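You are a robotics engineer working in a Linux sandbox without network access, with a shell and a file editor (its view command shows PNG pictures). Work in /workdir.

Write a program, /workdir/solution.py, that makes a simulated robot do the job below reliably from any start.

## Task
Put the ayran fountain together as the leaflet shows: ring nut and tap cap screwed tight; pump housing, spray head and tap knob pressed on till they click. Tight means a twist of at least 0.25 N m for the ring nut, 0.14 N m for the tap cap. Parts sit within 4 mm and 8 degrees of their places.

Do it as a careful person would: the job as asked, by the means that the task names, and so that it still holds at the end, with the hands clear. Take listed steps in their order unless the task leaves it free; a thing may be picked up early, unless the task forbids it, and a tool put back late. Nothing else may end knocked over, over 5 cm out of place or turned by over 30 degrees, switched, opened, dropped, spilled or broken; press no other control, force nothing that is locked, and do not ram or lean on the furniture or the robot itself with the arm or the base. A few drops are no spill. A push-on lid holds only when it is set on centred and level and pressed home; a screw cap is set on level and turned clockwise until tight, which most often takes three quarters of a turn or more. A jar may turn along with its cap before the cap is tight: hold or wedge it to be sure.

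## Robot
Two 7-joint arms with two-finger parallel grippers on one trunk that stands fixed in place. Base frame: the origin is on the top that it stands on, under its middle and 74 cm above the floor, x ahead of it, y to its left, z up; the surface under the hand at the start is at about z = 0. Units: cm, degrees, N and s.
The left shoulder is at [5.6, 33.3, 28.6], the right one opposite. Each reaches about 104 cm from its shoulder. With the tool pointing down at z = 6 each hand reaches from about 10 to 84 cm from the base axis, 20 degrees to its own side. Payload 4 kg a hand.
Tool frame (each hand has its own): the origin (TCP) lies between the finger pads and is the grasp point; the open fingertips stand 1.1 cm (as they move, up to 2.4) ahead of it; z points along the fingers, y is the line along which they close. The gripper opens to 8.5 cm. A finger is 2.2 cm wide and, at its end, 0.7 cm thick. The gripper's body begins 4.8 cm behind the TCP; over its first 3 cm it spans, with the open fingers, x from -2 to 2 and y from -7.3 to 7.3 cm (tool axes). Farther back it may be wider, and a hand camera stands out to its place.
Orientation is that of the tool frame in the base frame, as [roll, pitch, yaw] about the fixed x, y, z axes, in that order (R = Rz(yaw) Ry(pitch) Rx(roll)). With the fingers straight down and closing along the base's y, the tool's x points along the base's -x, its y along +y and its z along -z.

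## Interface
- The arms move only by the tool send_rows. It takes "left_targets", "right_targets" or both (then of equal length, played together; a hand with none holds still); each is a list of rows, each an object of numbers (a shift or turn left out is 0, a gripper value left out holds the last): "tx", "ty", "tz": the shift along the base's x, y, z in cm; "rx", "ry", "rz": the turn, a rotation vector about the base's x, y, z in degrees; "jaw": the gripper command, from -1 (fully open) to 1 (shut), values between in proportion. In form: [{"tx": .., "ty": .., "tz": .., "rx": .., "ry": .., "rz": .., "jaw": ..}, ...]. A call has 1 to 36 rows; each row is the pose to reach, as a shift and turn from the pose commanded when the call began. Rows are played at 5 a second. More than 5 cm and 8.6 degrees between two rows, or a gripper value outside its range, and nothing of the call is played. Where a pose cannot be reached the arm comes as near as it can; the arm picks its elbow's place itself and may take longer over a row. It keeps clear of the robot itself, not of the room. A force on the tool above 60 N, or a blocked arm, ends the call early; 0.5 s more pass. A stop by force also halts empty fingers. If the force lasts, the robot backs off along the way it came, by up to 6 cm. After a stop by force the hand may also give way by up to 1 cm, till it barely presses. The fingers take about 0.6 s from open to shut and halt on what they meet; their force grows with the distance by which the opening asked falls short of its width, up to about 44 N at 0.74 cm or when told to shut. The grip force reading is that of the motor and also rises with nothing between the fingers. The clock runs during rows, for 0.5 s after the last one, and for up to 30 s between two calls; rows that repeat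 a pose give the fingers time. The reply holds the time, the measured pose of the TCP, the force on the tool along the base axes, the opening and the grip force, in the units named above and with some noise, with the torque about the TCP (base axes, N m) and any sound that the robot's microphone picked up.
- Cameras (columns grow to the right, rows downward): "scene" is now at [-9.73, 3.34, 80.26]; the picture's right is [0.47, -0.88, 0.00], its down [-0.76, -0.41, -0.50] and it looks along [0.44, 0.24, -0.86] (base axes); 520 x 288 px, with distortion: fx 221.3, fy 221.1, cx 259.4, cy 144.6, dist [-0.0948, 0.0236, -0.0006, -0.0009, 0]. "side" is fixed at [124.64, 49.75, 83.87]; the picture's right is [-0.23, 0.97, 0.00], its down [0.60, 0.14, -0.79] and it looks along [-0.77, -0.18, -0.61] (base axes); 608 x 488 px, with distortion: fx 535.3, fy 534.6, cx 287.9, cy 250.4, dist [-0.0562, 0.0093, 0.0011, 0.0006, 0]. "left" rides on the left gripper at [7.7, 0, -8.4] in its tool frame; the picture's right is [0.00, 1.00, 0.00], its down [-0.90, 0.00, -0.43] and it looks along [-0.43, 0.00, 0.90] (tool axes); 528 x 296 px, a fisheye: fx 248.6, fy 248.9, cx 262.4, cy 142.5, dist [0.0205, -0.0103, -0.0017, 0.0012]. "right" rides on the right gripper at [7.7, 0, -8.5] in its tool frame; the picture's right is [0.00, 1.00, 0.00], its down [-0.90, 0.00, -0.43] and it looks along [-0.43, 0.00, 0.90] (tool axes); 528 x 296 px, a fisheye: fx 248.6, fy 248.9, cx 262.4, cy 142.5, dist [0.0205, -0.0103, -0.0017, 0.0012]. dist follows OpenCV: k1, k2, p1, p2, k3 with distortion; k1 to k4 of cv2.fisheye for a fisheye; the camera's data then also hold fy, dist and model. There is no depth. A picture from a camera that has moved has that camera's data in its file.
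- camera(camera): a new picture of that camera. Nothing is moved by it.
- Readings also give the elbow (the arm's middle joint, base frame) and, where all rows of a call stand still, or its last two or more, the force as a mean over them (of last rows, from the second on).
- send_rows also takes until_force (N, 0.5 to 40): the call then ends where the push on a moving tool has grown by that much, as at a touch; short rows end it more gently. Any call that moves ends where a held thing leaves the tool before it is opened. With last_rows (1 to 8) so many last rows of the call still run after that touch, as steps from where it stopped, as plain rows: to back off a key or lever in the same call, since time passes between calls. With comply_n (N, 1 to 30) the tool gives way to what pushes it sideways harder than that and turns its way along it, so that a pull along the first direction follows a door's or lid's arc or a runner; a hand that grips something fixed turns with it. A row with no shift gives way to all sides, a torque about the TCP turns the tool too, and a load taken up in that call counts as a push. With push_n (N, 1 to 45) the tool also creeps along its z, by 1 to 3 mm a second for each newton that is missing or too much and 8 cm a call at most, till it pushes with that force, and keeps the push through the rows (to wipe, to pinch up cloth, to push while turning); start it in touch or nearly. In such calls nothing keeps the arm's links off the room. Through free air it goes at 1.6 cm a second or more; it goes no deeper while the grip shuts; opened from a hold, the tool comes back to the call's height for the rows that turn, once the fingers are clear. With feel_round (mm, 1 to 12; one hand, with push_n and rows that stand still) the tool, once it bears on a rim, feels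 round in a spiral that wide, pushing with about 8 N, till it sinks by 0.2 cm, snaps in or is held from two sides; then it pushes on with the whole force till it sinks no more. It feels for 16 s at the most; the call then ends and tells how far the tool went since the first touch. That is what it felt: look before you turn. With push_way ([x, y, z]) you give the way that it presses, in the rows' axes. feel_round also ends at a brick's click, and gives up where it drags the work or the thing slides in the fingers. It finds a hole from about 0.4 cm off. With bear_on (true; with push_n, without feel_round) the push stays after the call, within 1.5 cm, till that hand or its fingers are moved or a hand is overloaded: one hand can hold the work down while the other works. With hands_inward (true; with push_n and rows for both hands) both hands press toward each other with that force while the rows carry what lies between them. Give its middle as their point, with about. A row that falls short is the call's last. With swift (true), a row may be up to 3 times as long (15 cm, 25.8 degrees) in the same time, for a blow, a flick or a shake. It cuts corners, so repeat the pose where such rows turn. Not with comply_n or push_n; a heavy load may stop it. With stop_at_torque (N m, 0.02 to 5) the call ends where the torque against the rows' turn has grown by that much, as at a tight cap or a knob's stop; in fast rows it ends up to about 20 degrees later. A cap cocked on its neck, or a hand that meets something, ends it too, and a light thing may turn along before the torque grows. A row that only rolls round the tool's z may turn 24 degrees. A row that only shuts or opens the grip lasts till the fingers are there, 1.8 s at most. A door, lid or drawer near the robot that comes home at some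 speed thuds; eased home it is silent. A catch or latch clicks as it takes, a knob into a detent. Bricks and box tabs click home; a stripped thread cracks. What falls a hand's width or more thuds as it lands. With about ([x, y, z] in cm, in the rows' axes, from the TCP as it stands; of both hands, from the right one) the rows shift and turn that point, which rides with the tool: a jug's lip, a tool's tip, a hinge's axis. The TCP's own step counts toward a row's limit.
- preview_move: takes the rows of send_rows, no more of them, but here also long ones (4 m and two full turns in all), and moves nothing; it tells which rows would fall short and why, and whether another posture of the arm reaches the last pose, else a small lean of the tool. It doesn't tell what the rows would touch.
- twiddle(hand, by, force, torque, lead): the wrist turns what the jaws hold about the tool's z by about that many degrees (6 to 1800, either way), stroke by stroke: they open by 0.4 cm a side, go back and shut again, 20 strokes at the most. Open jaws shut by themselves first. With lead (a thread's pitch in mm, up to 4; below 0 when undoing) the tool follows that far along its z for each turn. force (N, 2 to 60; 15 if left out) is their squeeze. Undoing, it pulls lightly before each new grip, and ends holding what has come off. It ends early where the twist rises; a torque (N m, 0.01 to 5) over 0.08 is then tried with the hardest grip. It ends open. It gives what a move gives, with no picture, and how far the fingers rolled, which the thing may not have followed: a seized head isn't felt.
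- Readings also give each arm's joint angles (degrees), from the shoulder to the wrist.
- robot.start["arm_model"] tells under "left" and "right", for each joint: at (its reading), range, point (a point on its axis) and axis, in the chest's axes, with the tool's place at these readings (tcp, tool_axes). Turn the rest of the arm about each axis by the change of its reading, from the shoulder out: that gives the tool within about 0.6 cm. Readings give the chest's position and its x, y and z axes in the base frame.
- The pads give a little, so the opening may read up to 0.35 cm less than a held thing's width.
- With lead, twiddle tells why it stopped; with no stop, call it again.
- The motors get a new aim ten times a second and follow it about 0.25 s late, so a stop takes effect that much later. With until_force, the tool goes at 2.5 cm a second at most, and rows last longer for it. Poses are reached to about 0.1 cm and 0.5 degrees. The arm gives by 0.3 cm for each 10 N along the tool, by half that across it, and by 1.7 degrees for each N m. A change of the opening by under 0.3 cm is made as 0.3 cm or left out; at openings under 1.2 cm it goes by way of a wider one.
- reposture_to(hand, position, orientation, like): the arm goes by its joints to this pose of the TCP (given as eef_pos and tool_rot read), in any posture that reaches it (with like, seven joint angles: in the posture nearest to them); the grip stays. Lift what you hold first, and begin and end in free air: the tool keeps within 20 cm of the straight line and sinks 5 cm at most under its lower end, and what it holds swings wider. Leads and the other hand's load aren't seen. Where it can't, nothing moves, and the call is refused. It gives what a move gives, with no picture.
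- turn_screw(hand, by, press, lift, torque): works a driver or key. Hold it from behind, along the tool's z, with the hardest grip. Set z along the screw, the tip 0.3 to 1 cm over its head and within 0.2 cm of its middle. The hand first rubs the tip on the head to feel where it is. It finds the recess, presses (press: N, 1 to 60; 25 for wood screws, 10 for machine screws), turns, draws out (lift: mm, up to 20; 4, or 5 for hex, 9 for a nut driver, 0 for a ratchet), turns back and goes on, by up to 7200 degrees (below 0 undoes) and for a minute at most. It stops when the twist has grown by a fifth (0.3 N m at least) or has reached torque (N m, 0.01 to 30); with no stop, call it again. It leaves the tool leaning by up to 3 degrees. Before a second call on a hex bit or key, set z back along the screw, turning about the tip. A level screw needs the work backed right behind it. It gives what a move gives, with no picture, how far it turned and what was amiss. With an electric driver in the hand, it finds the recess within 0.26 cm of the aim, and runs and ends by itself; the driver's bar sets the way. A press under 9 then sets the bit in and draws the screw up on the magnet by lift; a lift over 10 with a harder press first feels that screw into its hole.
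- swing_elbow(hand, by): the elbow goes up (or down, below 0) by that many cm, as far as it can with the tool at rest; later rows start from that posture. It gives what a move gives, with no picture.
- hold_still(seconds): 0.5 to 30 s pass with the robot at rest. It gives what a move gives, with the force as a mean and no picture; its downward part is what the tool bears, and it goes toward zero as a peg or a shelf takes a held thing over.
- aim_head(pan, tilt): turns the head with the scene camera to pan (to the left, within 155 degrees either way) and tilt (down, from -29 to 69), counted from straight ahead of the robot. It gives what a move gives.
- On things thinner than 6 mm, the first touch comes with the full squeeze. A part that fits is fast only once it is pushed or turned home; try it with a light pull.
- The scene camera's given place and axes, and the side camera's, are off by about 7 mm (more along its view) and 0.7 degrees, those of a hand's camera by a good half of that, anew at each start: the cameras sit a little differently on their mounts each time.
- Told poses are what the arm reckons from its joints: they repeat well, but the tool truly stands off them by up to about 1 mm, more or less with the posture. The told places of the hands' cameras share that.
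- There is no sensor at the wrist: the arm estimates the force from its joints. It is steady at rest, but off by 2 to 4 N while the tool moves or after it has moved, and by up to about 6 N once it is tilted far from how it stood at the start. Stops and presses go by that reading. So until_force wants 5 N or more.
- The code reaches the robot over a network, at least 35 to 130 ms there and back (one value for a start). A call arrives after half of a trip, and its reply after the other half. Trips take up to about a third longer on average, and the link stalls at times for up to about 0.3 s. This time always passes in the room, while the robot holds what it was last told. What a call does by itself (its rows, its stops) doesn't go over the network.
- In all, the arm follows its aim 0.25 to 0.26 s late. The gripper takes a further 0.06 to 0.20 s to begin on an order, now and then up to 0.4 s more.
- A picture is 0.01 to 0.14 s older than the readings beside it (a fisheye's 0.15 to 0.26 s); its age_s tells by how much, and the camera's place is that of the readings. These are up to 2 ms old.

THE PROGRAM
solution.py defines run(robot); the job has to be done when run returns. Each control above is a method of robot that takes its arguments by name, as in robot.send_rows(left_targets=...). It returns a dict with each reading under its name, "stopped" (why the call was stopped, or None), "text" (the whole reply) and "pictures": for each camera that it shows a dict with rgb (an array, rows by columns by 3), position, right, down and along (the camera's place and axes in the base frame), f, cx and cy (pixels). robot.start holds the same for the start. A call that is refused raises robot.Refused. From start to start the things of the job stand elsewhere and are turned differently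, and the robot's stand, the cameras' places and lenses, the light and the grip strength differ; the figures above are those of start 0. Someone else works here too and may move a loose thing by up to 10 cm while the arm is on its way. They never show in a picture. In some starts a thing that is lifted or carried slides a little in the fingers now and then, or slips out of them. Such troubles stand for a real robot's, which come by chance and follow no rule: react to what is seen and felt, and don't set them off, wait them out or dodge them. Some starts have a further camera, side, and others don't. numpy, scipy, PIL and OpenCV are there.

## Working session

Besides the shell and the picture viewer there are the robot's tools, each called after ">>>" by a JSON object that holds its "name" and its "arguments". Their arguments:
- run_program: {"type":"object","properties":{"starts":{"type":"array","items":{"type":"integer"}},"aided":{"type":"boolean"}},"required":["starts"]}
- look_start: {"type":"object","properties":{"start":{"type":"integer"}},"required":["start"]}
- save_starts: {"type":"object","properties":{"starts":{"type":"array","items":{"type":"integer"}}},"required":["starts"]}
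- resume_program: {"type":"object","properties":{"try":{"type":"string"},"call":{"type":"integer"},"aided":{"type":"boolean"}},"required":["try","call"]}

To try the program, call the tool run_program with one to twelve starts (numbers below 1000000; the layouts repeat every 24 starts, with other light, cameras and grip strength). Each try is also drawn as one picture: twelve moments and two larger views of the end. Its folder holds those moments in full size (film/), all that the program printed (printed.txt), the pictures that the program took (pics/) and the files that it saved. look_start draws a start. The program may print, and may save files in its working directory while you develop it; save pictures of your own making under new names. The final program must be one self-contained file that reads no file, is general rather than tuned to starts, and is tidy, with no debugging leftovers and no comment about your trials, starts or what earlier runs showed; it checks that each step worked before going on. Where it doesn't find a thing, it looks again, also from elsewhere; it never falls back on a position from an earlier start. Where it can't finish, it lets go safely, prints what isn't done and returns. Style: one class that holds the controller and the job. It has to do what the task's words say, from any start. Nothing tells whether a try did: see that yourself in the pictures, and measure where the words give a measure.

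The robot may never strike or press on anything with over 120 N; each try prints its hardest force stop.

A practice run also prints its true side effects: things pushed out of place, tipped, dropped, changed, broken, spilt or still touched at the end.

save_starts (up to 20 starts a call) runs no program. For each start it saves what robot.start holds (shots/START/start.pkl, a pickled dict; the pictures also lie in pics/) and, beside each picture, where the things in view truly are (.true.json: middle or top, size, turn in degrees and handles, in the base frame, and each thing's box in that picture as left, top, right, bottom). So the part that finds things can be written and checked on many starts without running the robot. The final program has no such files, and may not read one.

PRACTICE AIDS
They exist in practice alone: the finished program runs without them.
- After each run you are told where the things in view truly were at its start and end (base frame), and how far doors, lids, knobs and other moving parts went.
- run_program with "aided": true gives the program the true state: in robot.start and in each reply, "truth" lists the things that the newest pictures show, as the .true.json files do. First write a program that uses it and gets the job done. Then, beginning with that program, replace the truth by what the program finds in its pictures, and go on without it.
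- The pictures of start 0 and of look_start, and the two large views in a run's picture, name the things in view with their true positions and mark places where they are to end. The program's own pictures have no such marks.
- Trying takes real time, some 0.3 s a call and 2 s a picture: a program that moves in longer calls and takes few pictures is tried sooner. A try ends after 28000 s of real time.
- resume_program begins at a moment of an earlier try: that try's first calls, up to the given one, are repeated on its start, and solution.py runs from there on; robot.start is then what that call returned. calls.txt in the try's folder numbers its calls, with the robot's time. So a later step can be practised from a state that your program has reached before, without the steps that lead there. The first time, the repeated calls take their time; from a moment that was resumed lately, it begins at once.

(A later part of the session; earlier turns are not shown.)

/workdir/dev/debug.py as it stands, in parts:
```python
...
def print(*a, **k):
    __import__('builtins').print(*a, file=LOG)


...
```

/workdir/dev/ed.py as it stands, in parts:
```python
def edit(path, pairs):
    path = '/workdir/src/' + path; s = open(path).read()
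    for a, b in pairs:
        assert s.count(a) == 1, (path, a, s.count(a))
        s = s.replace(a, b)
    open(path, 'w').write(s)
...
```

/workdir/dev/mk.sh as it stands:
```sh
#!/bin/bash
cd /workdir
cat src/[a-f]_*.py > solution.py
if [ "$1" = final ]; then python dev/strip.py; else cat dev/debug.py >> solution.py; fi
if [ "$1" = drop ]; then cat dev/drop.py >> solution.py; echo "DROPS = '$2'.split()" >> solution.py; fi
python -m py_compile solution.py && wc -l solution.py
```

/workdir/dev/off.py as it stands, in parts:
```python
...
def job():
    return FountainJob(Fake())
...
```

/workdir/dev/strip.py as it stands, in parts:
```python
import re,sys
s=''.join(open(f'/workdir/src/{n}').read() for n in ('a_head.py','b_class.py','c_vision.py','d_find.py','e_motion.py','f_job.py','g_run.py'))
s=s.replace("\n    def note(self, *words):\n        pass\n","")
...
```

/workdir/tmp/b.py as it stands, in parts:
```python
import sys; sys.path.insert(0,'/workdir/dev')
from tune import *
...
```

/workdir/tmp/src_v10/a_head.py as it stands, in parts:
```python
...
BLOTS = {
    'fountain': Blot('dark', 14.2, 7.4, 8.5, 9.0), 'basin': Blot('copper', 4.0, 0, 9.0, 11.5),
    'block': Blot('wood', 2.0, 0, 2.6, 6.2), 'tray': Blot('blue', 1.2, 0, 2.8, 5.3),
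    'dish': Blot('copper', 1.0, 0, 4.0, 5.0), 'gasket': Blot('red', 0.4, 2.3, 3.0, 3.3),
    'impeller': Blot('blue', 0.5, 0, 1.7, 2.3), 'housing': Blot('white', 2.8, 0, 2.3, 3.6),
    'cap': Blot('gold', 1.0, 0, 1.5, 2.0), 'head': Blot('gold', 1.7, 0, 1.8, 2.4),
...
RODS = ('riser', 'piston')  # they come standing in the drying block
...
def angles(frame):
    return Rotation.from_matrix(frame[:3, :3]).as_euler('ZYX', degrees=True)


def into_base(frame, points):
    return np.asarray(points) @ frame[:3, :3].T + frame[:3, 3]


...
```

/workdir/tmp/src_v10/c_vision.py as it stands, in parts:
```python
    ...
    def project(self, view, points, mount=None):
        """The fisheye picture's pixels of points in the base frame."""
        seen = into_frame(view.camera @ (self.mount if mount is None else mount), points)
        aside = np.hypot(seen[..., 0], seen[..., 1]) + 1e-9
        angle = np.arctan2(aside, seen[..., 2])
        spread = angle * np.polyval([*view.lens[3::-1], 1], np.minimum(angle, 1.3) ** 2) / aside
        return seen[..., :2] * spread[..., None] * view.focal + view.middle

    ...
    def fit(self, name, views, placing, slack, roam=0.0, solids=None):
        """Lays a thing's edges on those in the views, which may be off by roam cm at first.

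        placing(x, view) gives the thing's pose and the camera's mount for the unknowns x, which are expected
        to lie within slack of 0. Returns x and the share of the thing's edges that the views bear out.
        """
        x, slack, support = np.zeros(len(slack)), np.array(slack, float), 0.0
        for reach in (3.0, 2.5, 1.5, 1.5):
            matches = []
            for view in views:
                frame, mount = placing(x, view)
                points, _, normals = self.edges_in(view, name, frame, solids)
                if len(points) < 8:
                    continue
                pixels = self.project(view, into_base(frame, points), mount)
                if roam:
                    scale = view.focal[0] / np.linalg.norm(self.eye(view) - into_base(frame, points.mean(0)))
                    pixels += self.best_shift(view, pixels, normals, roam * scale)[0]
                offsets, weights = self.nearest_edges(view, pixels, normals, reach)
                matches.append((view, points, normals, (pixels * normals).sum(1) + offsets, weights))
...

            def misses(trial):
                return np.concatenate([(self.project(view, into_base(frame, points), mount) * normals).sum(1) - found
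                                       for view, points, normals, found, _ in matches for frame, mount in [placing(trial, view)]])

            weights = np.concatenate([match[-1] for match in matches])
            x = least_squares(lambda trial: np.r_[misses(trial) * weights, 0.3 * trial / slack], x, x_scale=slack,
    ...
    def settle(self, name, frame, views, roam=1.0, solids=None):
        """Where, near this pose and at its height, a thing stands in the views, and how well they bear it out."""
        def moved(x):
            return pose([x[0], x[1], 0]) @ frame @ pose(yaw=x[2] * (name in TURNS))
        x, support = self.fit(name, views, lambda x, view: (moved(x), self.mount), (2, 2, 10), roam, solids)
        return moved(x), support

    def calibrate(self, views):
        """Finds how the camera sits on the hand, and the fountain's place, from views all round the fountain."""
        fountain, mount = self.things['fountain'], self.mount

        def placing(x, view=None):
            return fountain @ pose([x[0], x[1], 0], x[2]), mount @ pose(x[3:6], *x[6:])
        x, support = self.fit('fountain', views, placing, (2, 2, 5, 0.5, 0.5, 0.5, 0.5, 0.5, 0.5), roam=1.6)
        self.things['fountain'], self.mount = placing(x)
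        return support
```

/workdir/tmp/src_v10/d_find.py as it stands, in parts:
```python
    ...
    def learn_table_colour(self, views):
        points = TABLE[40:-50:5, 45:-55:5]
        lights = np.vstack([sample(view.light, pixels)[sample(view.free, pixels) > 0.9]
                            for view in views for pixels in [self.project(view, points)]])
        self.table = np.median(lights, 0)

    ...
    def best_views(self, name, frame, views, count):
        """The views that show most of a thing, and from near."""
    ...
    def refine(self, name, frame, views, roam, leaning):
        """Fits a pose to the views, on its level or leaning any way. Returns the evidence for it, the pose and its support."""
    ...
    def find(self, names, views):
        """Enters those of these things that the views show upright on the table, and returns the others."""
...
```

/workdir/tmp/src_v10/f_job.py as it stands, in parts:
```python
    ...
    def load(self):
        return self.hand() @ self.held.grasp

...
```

```bash
cd /workdir && cat > tmp/cmp.py <<'E'
import sys; sys.path.insert(0,'/workdir/dev')
from off import *
j=job(); V=load(j,'062_start344/p0')[:14]
j.learn_table_colour(V[:8]); print(j.find(['fountain'],V[:8])); print(round(j.calibrate(V[8:]),4))
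print(j.find([n for n in BLOTS if n not in RODS and n!='fountain'],V[:8]))
for n,f in j.things.items(): print(n,f[:3,3].round(3),angles(f).round(2))
print(j.refine('cap',j.things['cap'],j.best_views('cap',j.things['cap'],V[:8],3),0.5,True)[::2])
E
OMP_NUM_THREADS=1 python tmp/cmp.py > tmp/cmp_old.txt 2>&1; python - <<'E'
import sys; sys.path.insert(0,'dev')
from ed import edit
edit('c_vision.py',[
("placing(x, view) gives","placing(x) gives"),
("""            matches = []
            for view in views:
                frame, mount = placing(x, view)
""","""            matches, (frame, mount) = [], placing(x)
            for view in views:
"""),
("""            def misses(trial):
                return np.concatenate([(self.project(view, into_base(frame, points), mount) * normals).sum(1) - found
                                       for view, points, normals, found, _ in matches for frame, mount in [placing(trial, view)]])
""","""            def misses(trial):
                frame, mount = placing(trial)
                return np.concatenate([(self.project(view, into_base(frame, points), mount) * normals).sum(1) - found
                                       for view, points, normals, found, _ in matches])
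"""),
("lambda x, view: (moved(x), self.mount), (2, 2, 10), roam","lambda x: (moved(x), self.mount), (2, 2, 10), roam"),
("def placing(x, view=None):","def placing(x):"),
])
edit('d_find.py',[("lambda x, view: (moved","lambda x: (moved")])
edit('f_job.py',[("def placing(x, view=None):","def placing(x):")])
E
grep -n "placing\|lambda x, view" src/*.py dev/debug.py; OMP_NUM_THREADS=1 python tmp/cmp.py > tmp/cmp_new.txt 2>&1; diff tmp/cmp_old.txt tmp/cmp_new.txt && echo SAME; cat tmp/cmp_new.txt; dev/mk.sh final
```

```text
src/c_vision.py:88:    def fit(self, name, views, placing, slack, roam=0.0, solids=None):
src/c_vision.py:91:        placing(x) gives the thing's pose and the camera's mount for the unknowns x, which are expected
src/c_vision.py:96:            matches, (frame, mount) = [], placing(x)
src/c_vision.py:111:                frame, mount = placing(trial)
src/c_vision.py:132:        def placing(x):
src/c_vision.py:134:        x, support = self.fit('fountain', views, placing, (2, 2, 5, 0.5, 0.5, 0.5, 0.5, 0.5, 0.5), roam=1.6)
src/c_vision.py:135:        self.things['fountain'], self.mount = placing(x)
src/f_job.py:228:        def placing(x):
src/f_job.py:230:        x, support = self.fit(self.held.name, [view], placing, (1, 1, 1, 10, 10), roam=0.6)
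src/f_job.py:235:        self.held.grasp = np.linalg.inv(self.hand()) @ placing(x)[0]
SAME
[]
0.9083
[]
fountain [26.269 27.321  0.   ] [-7.27  0.    0.  ]
basin [33.114 -4.13   0.   ] [-23.94   0.     0.  ]
block [23.612 45.938  0.   ] [165.42   0.     0.  ]
riser [22.907 43.228  0.5  ] [165.42   0.     0.  ]
piston [24.316 48.647  0.5  ] [165.42   0.     0.  ]
tray [49.009 45.073  0.   ] [151.48   0.     0.  ]
dish [26.108 58.596  0.   ] [85.47  0.    0.  ]
gasket [37.501 44.125  0.   ] [91.39  0.    0.  ]
impeller [36.424 62.523 -0.   ] [84.26  0.    0.  ]
housing [35.591 69.787  0.   ] [82.44  0.    0.  ]
cap [49.467 68.652  0.   ] [89.95  0.    0.  ]
head [24.107 69.805  0.   ] [72.01  0.    0.  ]
nut [38.948 54.326  0.   ] [95.68  0.    0.  ]
knob [37.236 78.935 -0.   ] [91.37  0.    0.  ]
grid [48.924 58.482  0.   ] [-152.94    0.      0.  ]
(np.float64(69.15431962624066), np.float64(0.9660799971026408))
1449 solution.py
```

>>> {"name": "run_program", "arguments": {"starts": [360,361,362,363,364,365,366,367,368,369,370,371], "aided": false}}

```text
start 360: the program ran to its end; ended at 2266 s after 982 calls; force stops 0; side effects: none; picture: runs/063_start360/film.png
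truly, at the start (base frame, cm): ayran fountain middle [29.7, 26.1, 9.4], turned 85.0 degrees; drip tray middle [50.3, 49.6, 1.1], turned 100.0 degrees; drip grid middle [49.5, 60.8, 1.0], turned 97.0 degrees; basin gasket middle [40.5, 44.0, 0.4], turned 79.0 degrees; copper basin middle [37.2, -4.9, 3.0], turned 80.0 degrees; impeller middle [33.7, 63.5, 0.9], turned 87.0 degrees; riser tube middle [22.2, 47.2, 5.8], turned 67.0 degrees; froth dish middle [23.6, 63.7, 1.7], turned 87.0 degrees; tap piston middle [24.5, 52.3, 4.6], turned 67.0 degrees; ring nut middle [36.3, 54.2, 0.8], turned 124.0 degrees; pump housing middle [40.6, 71.3, 2.6], turned 89.0 degrees; spray head middle [32.3, 70.8, 1.4], turned 92.0 degrees; tap cap middle [52.0, 71.5, 0.8], turned 64.0 degrees; tap knob middle [38.0, 78.5, 1.2], turned 82.0 degrees; leaflet middle [-0.2, 61.8, 13.3], turned 72.0 degrees; drying block middle [23.3, 49.8, 1.4], turned 67.0 degrees
truly, at the end (base frame, cm): ayran fountain middle [29.7, 26.1, 9.4], turned 85.0 degrees; drip tray middle [40.0, 25.2, 2.3], turned -95.0 degrees; drip grid middle [40.0, 25.2, 3.6], turned 85.0 degrees; basin gasket middle [25.3, 26.5, 13.9], turned 47.0 degrees; copper basin middle [28.0, 26.3, 17.3], turned 85.0 degrees; impeller middle [25.2, 26.5, 17.8], turned 7.0 degrees; riser tube middle [25.2, 26.5, 24.6], turned 56.0 degrees; froth dish middle [25.2, 26.5, 25.1], turned 23.0 degrees; tap piston middle [40.0, 25.3, 19.0], turned -5.0 degrees; ring nut middle [25.2, 26.5, 15.5], turned 47.0 degrees; pump housing middle [25.2, 26.5, 18.9], turned 27.0 degrees; spray head middle [25.2, 26.5, 30.0], turned 18.0 degrees; tap cap middle [40.0, 25.3, 19.7], turned 49.0 degrees; tap knob middle [40.0, 25.3, 23.1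], turned -1.0 degrees; drying block middle [23.4, 49.8, 1.4], turned 67.0 degrees
tray: it slipped out of the fingers
tray: it would not stay upright
tray: it would not stay upright
The fountain is put together.

start 361: the program ran to its end; ended at 987 s after 377 calls; force stops 0; side effects: none; picture: runs/063_start361/film.png
truly, at the start (base frame, cm): ayran fountain middle [28.6, 25.4, 9.4], turned 90.0 degrees; drip tray middle [48.4, 44.6, 1.1], turned 89.0 degrees; drip grid middle [47.8, 57.4, 1.0], turned 105.0 degrees; basin gasket middle [39.2, 41.4, 0.4], turned 81.0 degrees; copper basin middle [32.4, -4.7, 3.0], turned 111.0 degrees; impeller middle [34.4, 63.5, 0.9], turned 90.0 degrees; riser tube middle [31.4, 45.5, 5.8], turned 99.0 degrees; froth dish middle [23.8, 60.9, 1.7], turned 83.0 degrees; tap piston middle [30.5, 51.1, 4.6], turned 99.0 degrees; ring nut middle [39.5, 54.9, 0.8], turned 89.0 degrees; pump housing middle [40.2, 71.7, 2.6], turned 84.0 degrees; spray head middle [31.9, 74.3, 1.4], turned 127.0 degrees; tap cap middle [48.9, 69.9, 0.8], turned 86.0 degrees; tap knob middle [50.0, 78.9, 1.2], turned 110.0 degrees; drying block middle [31.0, 48.3, 1.4], turned 99.0 degrees
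truly, at the end (base frame, cm): ayran fountain middle [28.7, 25.4, 9.4], turned 90.0 degrees; drip tray middle [38.9, 25.4, 2.3], turned 90.0 degrees; drip grid middle [39.0, 25.4, 3.6], turned 90.0 degrees; basin gasket middle [24.2, 25.4, 13.9], turned 51.0 degrees; copper basin middle [26.8, 25.5, 17.3], turned 90.0 degrees; impeller middle [24.2, 25.5, 17.8], turned 25.0 degrees; riser tube middle [24.1, 25.5, 24.6], turned 46.0 degrees; froth dish middle [24.2, 25.5, 25.1], turned 24.0 degrees; tap piston middle [39.0, 25.4, 19.0], turned 45.0 degrees; ring nut middle [24.2, 25.4, 15.5], turned 26.0 degrees; pump housing middle [24.2, 25.4, 18.9], turned 8.0 degrees; spray head middle [24.1, 25.5, 30.0], turned 57.0 degrees; tap cap middle [38.9, 25.4, 19.7], turned 30.0 degrees; tap knob middle [39.0, 25.4, 23.1], turned 51.0 degrees; drying block middle [30.9, 48.3, 1.4], turned 100.0 degrees
The fountain is put together.

start 362: the program ran to its end; ended at 1274 s after 512 calls; force stops 0; side effects: none; picture: runs/063_start362/film.png
truly, at the start (base frame, cm): ayran fountain middle [31.5, 24.7, 9.4], turned 85.0 degrees; drip tray middle [49.1, 46.3, 1.1], turned 93.0 degrees; drip grid middle [50.1, 57.6, 1.0], turned 78.0 degrees; basin gasket middle [37.1, 42.3, 0.4], turned 110.0 degrees; copper basin middle [33.1, -2.5, 3.0], turned 81.0 degrees; impeller middle [41.6, 64.7, 0.9], turned 83.0 degrees; riser tube middle [24.6, 43.5, 5.8], turned 64.0 degrees; froth dish middle [28.3, 62.7, 1.7], turned 96.0 degrees; tap piston middle [27.1, 48.6, 4.6], turned 64.0 degrees; ring nut middle [39.2, 55.1, 0.8], turned 115.0 degrees; pump housing middle [37.9, 71.9, 2.6], turned 94.0 degrees; spray head middle [27.4, 76.5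, 1.4], turned 67.0 degrees; tap cap middle [50.7, 66.5, 0.8], turned 89.0 degrees; tap knob middle [46.8, 75.4, 1.2], turned 125.0 degrees; drying block middle [25.9, 46.1, 1.4], turned 64.0 degrees
truly, at the end (base frame, cm): ayran fountain middle [31.5, 24.7, 9.4], turned 85.0 degrees; drip tray middle [41.7, 23.9, 2.3], turned 85.0 degrees; drip grid middle [41.8, 24.1, 3.6], turned 85.0 degrees; basin gasket middle [27.1, 25.1, 13.9], turned 125.0 degrees; copper basin middle [29.6, 24.9, 17.3], turned 85.0 degrees; impeller middle [27.1, 25.1, 17.8], turned -1.0 degrees; riser tube middle [27.0, 25.1, 24.6], turned -65.0 degrees; froth dish middle [27.0, 25.2, 25.1], turned 17.0 degrees; tap piston middle [41.7, 23.8, 19.0], turned 13.0 degrees; ring nut middle [27.0, 25.1, 15.5], turned 46.0 degrees; pump housing middle [27.0, 25.1, 18.9], turned 24.0 degrees; spray head middle [27.0, 25.1, 30.0], turned -11.0 degrees; tap cap middle [41.7, 23.8, 19.7], turned 70.0 degrees; tap knob middle [41.8, 23.8, 23.1], turned 55.0 degrees; drying block middle [25.9, 46.1, 1.4], turned 64.0 degrees
impeller: it slipped out of the fingers
The fountain is put together.

start 363: the program ran to its end; ended at 1176 s after 467 calls; force stops 0; side effects: none; picture: runs/063_start363/film.png
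truly, at the start (base frame, cm): ayran fountain middle [34.4, 27.6, 9.4], turned 88.0 degrees; drip tray middle [50.4, 46.4, 1.1], turned 80.0 degrees; drip grid middle [48.4, 60.0, 1.0], turned 120.0 degrees; basin gasket middle [40.7, 43.1, 0.4], turned 100.0 degrees; copper basin middle [32.1, -4.7, 3.0], turned 99.0 degrees; impeller middle [39.8, 60.6, 0.9], turned 102.0 degrees; riser tube middle [29.7, 44.7, 5.8], turned 106.0 degrees; froth dish middle [25.4, 62.9, 1.7], turned 86.0 degrees; tap piston middle [28.2, 50.1, 4.6], turned 106.0 degrees; ring nut middle [38.8, 53.1, 0.8], turned 93.0 degrees; pump housing middle [35.2, 71.8, 2.6], turned 94.0 degrees; spray head middle [25.4, 76.2, 1.4], turned 123.0 degrees; tap cap middle [50.5, 70.3, 0.8], turned 81.0 degrees; tap knob middle [43.8, 68.0, 1.2], turned 97.0 degrees; drying block middle [29.0, 47.4, 1.4], turned 106.0 degrees; leaflet middle [3.8, 61.2, 13.3], turned 91.0 degrees
truly, at the end (base frame, cm): ayran fountain middle [34.4, 27.5, 9.4], turned 88.0 degrees; drip tray middle [44.7, 27.2, 2.3], turned 88.0 degrees; drip grid middle [44.7, 27.2, 3.6], turned 89.0 degrees; basin gasket middle [30.0, 27.7, 13.9], turned 67.0 degrees; copper basin middle [32.6, 27.5, 17.3], turned 88.0 degrees; impeller middle [29.9, 27.7, 17.8], turned 28.0 degrees; riser tube middle [29.9, 27.7, 24.6], turned 73.0 degrees; froth dish middle [29.9, 27.7, 25.1], turned 25.0 degrees; tap piston middle [44.7, 27.1, 19.0], turned 58.0 degrees; ring nut middle [29.9, 27.7, 15.5], turned 19.0 degrees; pump housing middle [29.9, 27.7, 18.9], turned 22.0 degrees; spray head middle [29.9, 27.7, 30.0], turned 64.0 degrees; tap cap middle [44.7, 27.2, 19.7], turned 23.0 degrees; tap knob middle [44.7, 27.1, 23.1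], turned 50.0 degrees; drying block middle [29.0, 47.4, 1.4], turned 106.0 degrees
tray: it is not between the fingers
impeller: it slipped out of the fingers
dish: it slipped out of the fingers
The fountain is put together.

start 364: the program ran to its end; ended at 1091 s after 439 calls; force stops 0; side effects: none; picture: runs/063_start364/film.png
truly, at the start (base frame, cm): ayran fountain middle [37.7, 25.5, 9.4], turned 94.0 degrees; drip tray middle [48.2, 43.5, 1.1], turned 105.0 degrees; drip grid middle [49.9, 58.0, 1.0], turned 108.0 degrees; basin gasket middle [38.0, 46.7, 0.4], turned 110.0 degrees; copper basin middle [34.0, -5.5, 3.0], turned 64.0 degrees; impeller middle [39.1, 65.1, 0.9], turned 70.0 degrees; riser tube middle [25.0, 41.8, 5.8], turned 78.0 degrees; froth dish middle [28.3, 61.5, 1.7], turned 107.0 degrees; tap piston middle [26.2, 47.2, 4.6], turned 78.0 degrees; ring nut middle [39.7, 55.4, 0.8], turned 89.0 degrees; pump housing middle [40.5, 73.3, 2.6], turned 87.0 degrees; spray head middle [27.6, 76.2, 1.4], turned 77.0 degrees; tap cap middle [46.9, 68.0, 0.8], turned 78.0 degrees; tap knob middle [33.9, 81.2, 1.2], turned 120.0 degrees; drying block middle [25.6, 44.5, 1.4], turned 78.0 degrees
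truly, at the end (base frame, cm): ayran fountain middle [37.7, 25.5, 9.4], turned 94.0 degrees; drip tray middle [48.0, 26.3, 2.3], turned 94.0 degrees; drip grid middle [48.1, 26.2, 3.6], turned 94.0 degrees; basin gasket middle [33.2, 25.2, 13.9], turned 54.0 degrees; copper basin middle [35.9, 25.3, 17.3], turned 95.0 degrees; impeller middle [33.2, 25.1, 17.8], turned 4.0 degrees; riser tube middle [33.2, 25.1, 24.6], turned -56.0 degrees; froth dish middle [33.2, 25.1, 25.1], turned 35.0 degrees; tap piston middle [48.0, 26.4, 19.0], turned 35.0 degrees; ring nut middle [33.2, 25.1, 15.5], turned 63.0 degrees; pump housing middle [33.2, 25.1, 18.9], turned 25.0 degrees; spray head middle [33.2, 25.1, 30.0], turned 0.0 degrees; tap cap middle [48.0, 26.3, 19.7], turned 28.0 degrees; tap knob middle [48.0, 26.4, 23.1], turned 48.0 degrees; drying block middle [25.6, 44.5, 1.4], turned 79.0 degrees
gasket: it slipped out of the fingers
The fountain is put together.

start 365: the program ran to its end; ended at 978 s after 374 calls; force stops 0; side effects: none; picture: runs/063_start365/film.png
truly, at the start (base frame, cm): ayran fountain middle [29.5, 25.5, 9.4], turned 87.0 degrees; drip tray middle [51.1, 41.5, 1.1], turned 91.0 degrees; drip grid middle [50.6, 56.6, 1.0], turned 77.0 degrees; basin gasket middle [40.1, 41.3, 0.4], turned 102.0 degrees; copper basin middle [37.1, -4.7, 3.0], turned 107.0 degrees; impeller middle [37.9, 64.1, 0.9], turned 91.0 degrees; riser tube middle [29.6, 44.1, 5.8], turned 79.0 degrees; froth dish middle [28.0, 60.1, 1.7], turned 94.0 degrees; tap piston middle [30.6, 49.6, 4.6], turned 79.0 degrees; ring nut middle [39.2, 53.8, 0.8], turned 106.0 degrees; pump housing middle [38.6, 71.3, 2.6], turned 86.0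 degrees; spray head middle [31.0, 75.6, 1.4], turned 71.0 degrees; tap cap middle [48.4, 68.2, 0.8], turned 105.0 degrees; tap knob middle [41.0, 77.7, 1.2], turned 81.0 degrees; leaflet middle [4.5, 64.0, 13.3], turned 109.0 degrees; drying block middle [30.1, 46.9, 1.4], turned 79.0 degrees
truly, at the end (base frame, cm): ayran fountain middle [29.6, 25.4, 9.4], turned 86.0 degrees; drip tray middle [39.8, 24.7, 2.3], turned 86.0 degrees; drip grid middle [39.8, 24.7, 3.6], turned 86.0 degrees; basin gasket middle [25.2, 25.7, 13.9], turned 69.0 degrees; copper basin middle [27.7, 25.5, 17.3], turned 86.0 degrees; impeller middle [25.1, 25.8, 17.8], turned 1.0 degrees; riser tube middle [25.1, 25.7, 24.6], turned 33.0 degrees; froth dish middle [25.1, 25.8, 25.1], turned 19.0 degrees; tap piston middle [39.8, 24.7, 19.0], turned 26.0 degrees; ring nut middle [25.1, 25.7, 15.5], turned 51.0 degrees; pump housing middle [25.1, 25.7, 18.9], turned 16.0 degrees; spray head middle [25.1, 25.7, 30.0], turned -6.0 degrees; tap cap middle [39.8, 24.7, 19.7], turned 26.0 degrees; tap knob middle [39.8, 24.7, 23.1], turned 3.0 degrees; drying block middle [30.1, 46.9, 1.4], turned 79.0 degrees
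The fountain is put together.

start 366: the program ran to its end; ended at 1732 s after 743 calls; force stops 0; side effects: fountain housing on the floor; picture: runs/063_start366/film.png
truly, at the start (base frame, cm): ayran fountain middle [30.9, 2.8, 9.4], turned 90.0 degrees; drip tray middle [39.5, 20.7, 1.1], turned 88.0 degrees; drip grid middle [40.4, 37.0, 1.0], turned 95.0 degrees; basin gasket middle [29.6, 23.6, 0.4], turned 81.0 degrees; copper basin middle [29.1, -24.4, 3.0], turned 84.0 degrees; impeller middle [22.1, 41.9, 0.9], turned 115.0 degrees; riser tube middle [6.3, 13.6, 5.8], turned 79.0 degrees; froth dish middle [17.6, 30.5, 1.7], turned 83.0 degrees; tap piston middle [7.3, 19.2, 4.6], turned 79.0 degrees; ring nut middle [29.5, 32.9, 0.8], turned 82.0 degrees; pump housing middle [21.6, 49.9, 2.6], turned 93.0 degrees; spray head middle [6.1, 41.9, 1.4], turned 116.0 degrees; tap cap middle [41.3, 49.7, 0.8], turned 80.0 degrees; tap knob middle [35.5, 55.3, 1.2], turned 72.0 degrees
truly, at the end (base frame, cm): ayran fountain middle [30.9, 2.8, 9.4], turned 90.0 degrees; drip tray middle [41.1, 2.8, 2.3], turned 90.0 degrees; drip grid middle [41.2, 2.8, 3.6], turned 90.0 degrees; basin gasket middle [26.4, 2.8, 13.9], turned -38.0 degrees; copper basin middle [29.1, 2.7, 17.3], turned 90.0 degrees; impeller middle [26.4, 2.8, 17.8], turned 10.0 degrees; riser tube middle [6.3, 13.6, 5.8], turned 79.0 degrees; froth dish middle [17.6, 30.5, 1.7], turned 83.0 degrees; tap piston middle [7.3, 19.2, 4.6], turned 79.0 degrees; ring nut middle [26.4, 2.8, 15.5], turned 15.0 degrees; pump housing middle [76.7, 134.9, -71.3], turned 2.0 degrees; spray head middle [6.1, 41.9, 1.4], turned 116.0 degrees; tap cap middle [41.3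, 49.7, 0.8], turned 80.0 degrees; tap knob middle [35.5, 55.3, 1.2], turned 72.0 degrees; leaflet middle [-11.8, 38.1, 13.3], turned 89.0 degrees; drying block middle [6.8, 16.4, 1.4], turned 79.0 degrees
housing: it slipped out of the fingers
housing: it slipped out of the fingers
housing: the housing is nowhere to be seen
housing: the housing is nowhere to be seen
housing: the housing is nowhere to be seen
housing: the housing is nowhere to be seen
housing: the housing is nowhere to be seen
housing: the housing is nowhere to be seen
Not done: housing, riser, dish, head, piston, cap, knob

start 367: the program ran to its end; ended at 1026 s after 390 calls; force stops 0; side effects: none; picture: runs/063_start367/film.png
truly, at the start (base frame, cm): ayran fountain middle [27.6, 27.9, 9.4], turned 97.0 degrees; drip tray middle [47.3, 48.6, 1.1], turned 97.0 degrees; drip grid middle [47.4, 59.3, 1.0], turned 85.0 degrees; basin gasket middle [38.8, 45.9, 0.4], turned 81.0 degrees; copper basin middle [36.9, -1.9, 3.0], turned 77.0 degrees; impeller middle [39.0, 63.1, 0.9], turned 75.0 degrees; riser tube middle [29.2, 44.2, 5.8], turned 115.0 degrees; froth dish middle [27.2, 61.7, 1.7], turned 81.0 degrees; tap piston middle [26.9, 49.3, 4.6], turned 115.0 degrees; ring nut middle [38.5, 55.3, 0.8], turned 78.0 degrees; pump housing middle [38.0, 70.0, 2.6], turned 87.0 degrees; spray head middle [30.2, 75.5, 1.4], turned 65.0 degrees; tap cap middle [50.9, 69.2, 0.8], turned 115.0 degrees; tap knob middle [39.7, 81.1, 1.2], turned 100.0 degrees; drying block middle [28.0, 46.8, 1.4], turned 115.0 degrees; leaflet middle [8.8, 62.4, 13.3], turned 84.0 degrees
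truly, at the end (base frame, cm): ayran fountain middle [27.6, 27.9, 9.4], turned 97.0 degrees; drip tray middle [37.8, 29.1, 2.3], turned 97.0 degrees; drip grid middle [37.8, 29.1, 3.6], turned 97.0 degrees; basin gasket middle [23.2, 27.4, 13.9], turned 90.0 degrees; copper basin middle [25.9, 27.7, 17.3], turned 97.0 degrees; impeller middle [23.2, 27.4, 17.8], turned -37.0 degrees; riser tube middle [23.2, 27.3, 24.6], turned 37.0 degrees; froth dish middle [23.2, 27.4, 25.1], turned -1.0 degrees; tap piston middle [37.9, 29.3, 19.0], turned 68.0 degrees; ring nut middle [23.2, 27.4, 15.5], turned 7.0 degrees; pump housing middle [23.2, 27.4, 18.9], turned 21.0 degrees; spray head middle [23.2, 27.3, 30.0], turned -25.0 degrees; tap cap middle [37.9, 29.2, 19.7], turned 109.0 degrees; tap knob middle [37.9, 29.3, 23.1], turned 35.0 degrees; drying block middle [28.1, 46.8, 1.4], turned 115.0 degrees
The fountain is put together.

start 368: the program ran to its end; ended at 985 s after 476 calls; force stops 0; side effects: none; picture: runs/063_start368/film.png
truly, at the start (base frame, cm): ayran fountain middle [30.6, 26.7, 9.4], turned 83.0 degrees; drip tray middle [48.9, 45.0, 1.1], turned 62.0 degrees; drip grid middle [48.8, 58.4, 1.0], turned 117.0 degrees; basin gasket middle [37.4, 44.1, 0.4], turned 84.0 degrees; copper basin middle [35.4, -5.2, 3.0], turned 66.0 degrees; impeller middle [36.4, 62.4, 0.9], turned 97.0 degrees; riser tube middle [22.8, 43.2, 5.8], turned 75.0 degrees; froth dish middle [26.0, 58.5, 1.7], turned 86.0 degrees; tap piston middle [24.2, 48.6, 4.6], turned 75.0 degrees; ring nut middle [38.9, 54.3, 0.8], turned 83.0 degrees; pump housing middle [35.5, 69.7, 2.6], turned 93.0 degrees; spray head middle [24.2, 69.9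, 1.4], turned 83.0 degrees; tap cap middle [49.4, 68.6, 0.8], turned 84.0 degrees; tap knob middle [37.2, 78.8, 1.2], turned 58.0 degrees; drying block middle [23.5, 45.9, 1.4], turned 75.0 degrees; leaflet middle [4.6, 64.6, 13.3], turned 99.0 degrees
truly, at the end (base frame, cm): ayran fountain middle [30.6, 26.7, 9.4], turned 83.0 degrees; drip tray middle [40.7, 25.3, 2.3], turned 83.0 degrees; drip grid middle [40.7, 25.3, 3.6], turned 83.0 degrees; basin gasket middle [26.2, 27.3, 13.9], turned 12.0 degrees; copper basin middle [35.3, -5.6, 3.0], turned 66.0 degrees; impeller middle [36.4, 62.4, 0.9], turned 97.0 degrees; riser tube middle [22.8, 43.2, 5.8], turned 75.0 degrees; froth dish middle [26.0, 58.5, 1.7], turned 86.0 degrees; tap piston middle [24.2, 48.6, 4.6], turned 75.0 degrees; ring nut middle [38.9, 54.3, 0.8], turned 83.0 degrees; pump housing middle [35.5, 69.7, 2.6], turned 93.0 degrees; spray head middle [24.2, 69.9, 1.4], turned 83.0 degrees; tap cap middle [49.4, 68.6, 0.8], turned 84.0 degrees; tap knob middle [37.2, 78.8, 1.2], turned 58.0 degrees
basin: it would not go on
basin: the fingers did not close on it
basin: the fingers did not close on it
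basin: the fingers did not close on it
basin: the fingers did not close on it
basin: the fingers did not close on it
basin: the fingers did not close on it
basin: the fingers did not close on it
Not done: basin, nut, impeller, housing, riser, dish, head, piston, cap, knob

start 369: the program ran to its end; ended at 1050 s after 389 calls; force stops 0; side effects: none; picture: runs/063_start369/film.png
truly, at the start (base frame, cm): ayran fountain middle [35.0, 27.3, 9.4], turned 97.0 degrees; drip tray middle [48.7, 44.9, 1.1], turned 97.0 degrees; drip grid middle [51.4, 59.7, 1.0], turned 87.0 degrees; basin gasket middle [37.3, 44.5, 0.4], turned 88.0 degrees; copper basin middle [32.0, -3.4, 3.0], turned 77.0 degrees; impeller middle [42.7, 60.3, 0.9], turned 85.0 degrees; riser tube middle [28.7, 43.5, 5.8], turned 113.0 degrees; froth dish middle [27.2, 61.3, 1.7], turned 90.0 degrees; tap piston middle [26.4, 48.7, 4.6], turned 113.0 degrees; ring nut middle [37.4, 53.3, 0.8], turned 92.0 degrees; pump housing middle [36.4, 71.4, 2.6], turned 77.0 degrees; spray head middle [27.3, 73.5, 1.4], turned 105.0 degrees; tap cap middle [45.9, 70.3, 0.8], turned 84.0 degrees; tap knob middle [42.8, 79.7, 1.2], turned 85.0 degrees; leaflet middle [10.6, 64.1, 13.3], turned 91.0 degrees; drying block middle [27.6, 46.1, 1.4], turned 113.0 degrees
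truly, at the end (base frame, cm): ayran fountain middle [35.0, 27.3, 9.4], turned 97.0 degrees; drip tray middle [45.2, 28.6, 2.3], turned 97.0 degrees; drip grid middle [45.3, 28.6, 3.6], turned 98.0 degrees; basin gasket middle [30.6, 26.8, 13.9], turned 10.0 degrees; copper basin middle [33.2, 27.1, 17.3], turned 97.0 degrees; impeller middle [30.6, 26.8, 17.8], turned 40.0 degrees; riser tube middle [30.5, 26.7, 24.6], turned -38.0 degrees; froth dish middle [30.5, 26.7, 25.1], turned 39.0 degrees; tap piston middle [45.2, 28.6, 19.0], turned 67.0 degrees; ring nut middle [30.5, 26.8, 15.5], turned 48.0 degrees; pump housing middle [30.5, 26.8, 18.9], turned 24.0 degrees; spray head middle [30.5, 26.7, 30.0], turned 58.0 degrees; tap cap middle [45.2, 28.6, 19.7], turned 64.0 degrees; tap knob middle [45.2, 28.6, 23.1], turned 28.0 degrees; drying block middle [27.6, 46.1, 1.4], turned 113.0 degrees
The fountain is put together.

start 370: the program ran to its end; ended at 979 s after 363 calls; force stops 0; side effects: none; picture: runs/063_start370/film.png
truly, at the start (base frame, cm): ayran fountain middle [34.3, 28.9, 9.4], turned 87.0 degrees; drip tray middle [49.1, 46.9, 1.1], turned 91.0 degrees; drip grid middle [48.6, 57.4, 1.0], turned 95.0 degrees; basin gasket middle [37.7, 44.7, 0.4], turned 122.0 degrees; copper basin middle [28.2, -2.3, 3.0], turned 95.0 degrees; impeller middle [40.9, 64.2, 0.9], turned 95.0 degrees; riser tube middle [29.0, 44.0, 5.8], turned 85.0 degrees; froth dish middle [28.6, 61.6, 1.7], turned 89.0 degrees; tap piston middle [29.4, 49.6, 4.6], turned 85.0 degrees; ring nut middle [39.4, 54.8, 0.8], turned 59.0 degrees; pump housing middle [40.2, 71.3, 2.6], turned 95.0 degrees; spray head middle [31.8, 72.9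, 1.4], turned 102.0 degrees; tap cap middle [47.1, 66.5, 0.8], turned 72.0 degrees; tap knob middle [46.1, 78.6, 1.2], turned 81.0 degrees; leaflet middle [6.9, 65.8, 13.3], turned 76.0 degrees; drying block middle [29.2, 46.8, 1.4], turned 85.0 degrees
truly, at the end (base frame, cm): ayran fountain middle [34.3, 28.9, 9.4], turned 87.0 degrees; drip tray middle [44.5, 28.3, 2.3], turned 88.0 degrees; drip grid middle [44.5, 28.2, 3.6], turned 88.0 degrees; basin gasket middle [29.9, 29.0, 13.9], turned 120.0 degrees; copper basin middle [32.5, 29.0, 17.3], turned 88.0 degrees; impeller middle [29.8, 29.1, 17.8], turned 31.0 degrees; riser tube middle [29.8, 29.1, 24.6], turned 42.0 degrees; froth dish middle [29.8, 29.1, 25.1], turned 42.0 degrees; tap piston middle [44.6, 28.4, 19.0], turned 29.0 degrees; ring nut middle [29.8, 29.1, 15.5], turned 13.0 degrees; pump housing middle [29.8, 29.1, 18.9], turned 45.0 degrees; spray head middle [29.8, 29.1, 30.0], turned 39.0 degrees; tap cap middle [44.6, 28.5, 19.7], turned 24.0 degrees; tap knob middle [44.6, 28.4, 23.1], turned 33.0 degrees; drying block middle [29.2, 46.8, 1.4], turned 85.0 degrees
The fountain is put together.

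start 371: the program ran to its end; ended at 1090 s after 405 calls; force stops 0; side effects: none; picture: runs/063_start371/film.png
truly, at the start (base frame, cm): ayran fountain middle [28.1, 26.7, 9.4], turned 96.0 degrees; drip tray middle [49.4, 44.8, 1.1], turned 74.0 degrees; drip grid middle [52.0, 56.3, 1.0], turned 86.0 degrees; basin gasket middle [36.0, 44.3, 0.4], turned 117.0 degrees; copper basin middle [25.2, -2.9, 3.0], turned 76.0 degrees; impeller middle [36.2, 53.3, 0.9], turned 118.0 degrees; riser tube middle [24.5, 47.2, 5.8], turned 95.0 degrees; froth dish middle [29.5, 62.2, 1.7], turned 86.0 degrees; tap piston middle [24.0, 52.8, 4.6], turned 95.0 degrees; ring nut middle [44.2, 55.5, 0.8], turned 81.0 degrees; pump housing middle [38.7, 71.7, 2.6], turned 90.0 degrees; spray head middle [26.5, 73.1, 1.4], turned 112.0 degrees; tap cap middle [46.4, 68.4, 0.8], turned 92.0 degrees; tap knob middle [38.8, 79.9, 1.2], turned 63.0 degrees; leaflet middle [7.3, 64.5, 13.3], turned 96.0 degrees; drying block middle [24.2, 50.0, 1.4], turned 95.0 degrees
truly, at the end (base frame, cm): ayran fountain middle [28.1, 26.7, 9.4], turned 96.0 degrees; drip tray middle [38.4, 27.8, 2.3], turned 96.0 degrees; drip grid middle [38.5, 27.8, 3.6], turned 97.0 degrees; basin gasket middle [23.7, 26.2, 13.9], turned 108.0 degrees; copper basin middle [26.4, 26.5, 17.3], turned 96.0 degrees; impeller middle [23.7, 26.3, 17.8], turned 68.0 degrees; riser tube middle [23.7, 26.3, 24.6], turned 67.0 degrees; froth dish middle [23.7, 26.3, 25.1], turned 3.0 degrees; tap piston middle [38.5, 27.9, 19.0], turned 36.0 degrees; ring nut middle [23.7, 26.3, 15.5], turned 13.0 degrees; pump housing middle [23.7, 26.3, 18.9], turned 18.0 degrees; spray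 head middle [23.7, 26.3, 30.0], turned 29.0 degrees; tap cap middle [38.5, 27.9, 19.7], turned 52.0 degrees; tap knob middle [38.5, 27.9, 23.1], turned -5.0 degrees; drying block middle [24.2, 50.0, 1.4], turned 94.0 degrees
The fountain is put together.
```

```bash
cd /workdir; ls runs/063_start368 runs/063_start368/film; ls runs/063_start368/pics | wc -l; sed -n 85,200p runs/063_start368/calls.txt | cut -c1-200
```

```text
runs/063_start368:
calls.txt
film
film.png
pics
printed.txt
solution.py

runs/063_start368/film:
00_0s.png
01_37s.png
02_90s.png
03_115s.png
04_163s.png
05_232s.png
06_324s.png
07_452s.png
08_627s.png
09_736s.png
10_867s.png
11_985s.png
212
85 145.6 s send_rows
86 149.0 s send_rows
87 150.5 s send_rows
88 153.1 s send_rows
89 154.4 s send_rows
90 154.4 s camera
91 156.9 s send_rows
92 158.8 s send_rows
93 158.9 s camera
94 160.5 s send_rows
95 161.9 s send_rows
96 163.1 s send_rows
97 163.1 s camera
98 164.8 s send_rows
99 166.5 s send_rows
100 168.1 s send_rows
101 172.5 s send_rows
102 173.8 s send_rows
103 173.9 s camera
104 175.4 s send_rows
105 178.1 s send_rows
106 179.6 s send_rows
107 182.2 s send_rows
108 183.7 s send_rows
109 188.2 s send_rows
110 189.7 s send_rows
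111 191.5 s send_rows
112 195.2 s send_rows
113 200.2 s send_rows
114 203.6 s send_rows
115 205.8 s send_rows
116 207.1 s send_rows
117 207.1 s camera
118 211.1 s send_rows
119 211.2 s camera
120 215.5 s send_rows
121 217.4 s reposture_to
122 218.7 s send_rows
123 218.8 s camera
124 222.0 s send_rows
125 225.0 s send_rows
126 227.4 s reposture_to
127 228.6 s send_rows
128 228.7 s camera
129 232.1 s send_rows
130 232.2 s camera
131 236.3 s send_rows
132 239.6 s send_rows
133 242.1 s send_rows
134 243.3 s send_rows
135 246.1 s send_rows
136 247.2 s send_rows
137 247.3 s camera
138 250.6 s send_rows
139 252.7 s send_rows
140 255.7 s send_rows
141 260.1 s send_rows
142 261.2 s send_rows
143 261.3 s camera
144 264.9 s send_rows
145 266.9 s send_rows
146 268.5 s send_rows
147 269.7 s send_rows
148 274.2 s send_rows
149 277.0 s send_rows
150 281.0 s send_rows
151 282.7 s send_rows
152 284.4 s send_rows
153 287.0 s send_rows
154 289.6 s send_rows
155 292.8 s send_rows
156 295.9 s send_rows
157 296.0 s camera
158 299.6 s send_rows
159 299.7 s camera
160 302.9 s send_rows
161 305.9 s send_rows
162 308.1 s reposture_to
163 309.2 s send_rows
164 309.3 s camera
165 311.1 s camera
166 314.6 s send_rows
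167 317.8 s send_rows
168 319.8 s reposture_to
169 321.0 s send_rows
170 321.0 s camera
171 323.7 s send_rows
172 323.8 s camera
173 328.1 s send_rows
174 329.6 s swing_elbow
175 331.4 s reposture_to
176 332.5 s send_rows
177 332.6 s camera
178 338.3 s send_rows
179 338.3 s camera
180 341.8 s send_rows
181 344.2 s reposture_to
182 345.4 s send_rows
183 345.4 s camera
184 350.1 s send_rows
185 354.3 s send_rows
186 356.4 s swing_elbow
187 358.1 s reposture_to
188 359.3 s send_rows
189 363.3 s send_rows
190 365.9 s send_rows
191 367.1 s send_rows
192 369.9 s send_rows
193 371.0 s send_rows
194 371.1 s camera
195 374.5 s send_rows
196 376.1 s send_rows
197 378.7 s send_rows
198 380.2 s send_rows
199 382.8 s send_rows
200 387.1 s send_rows
```

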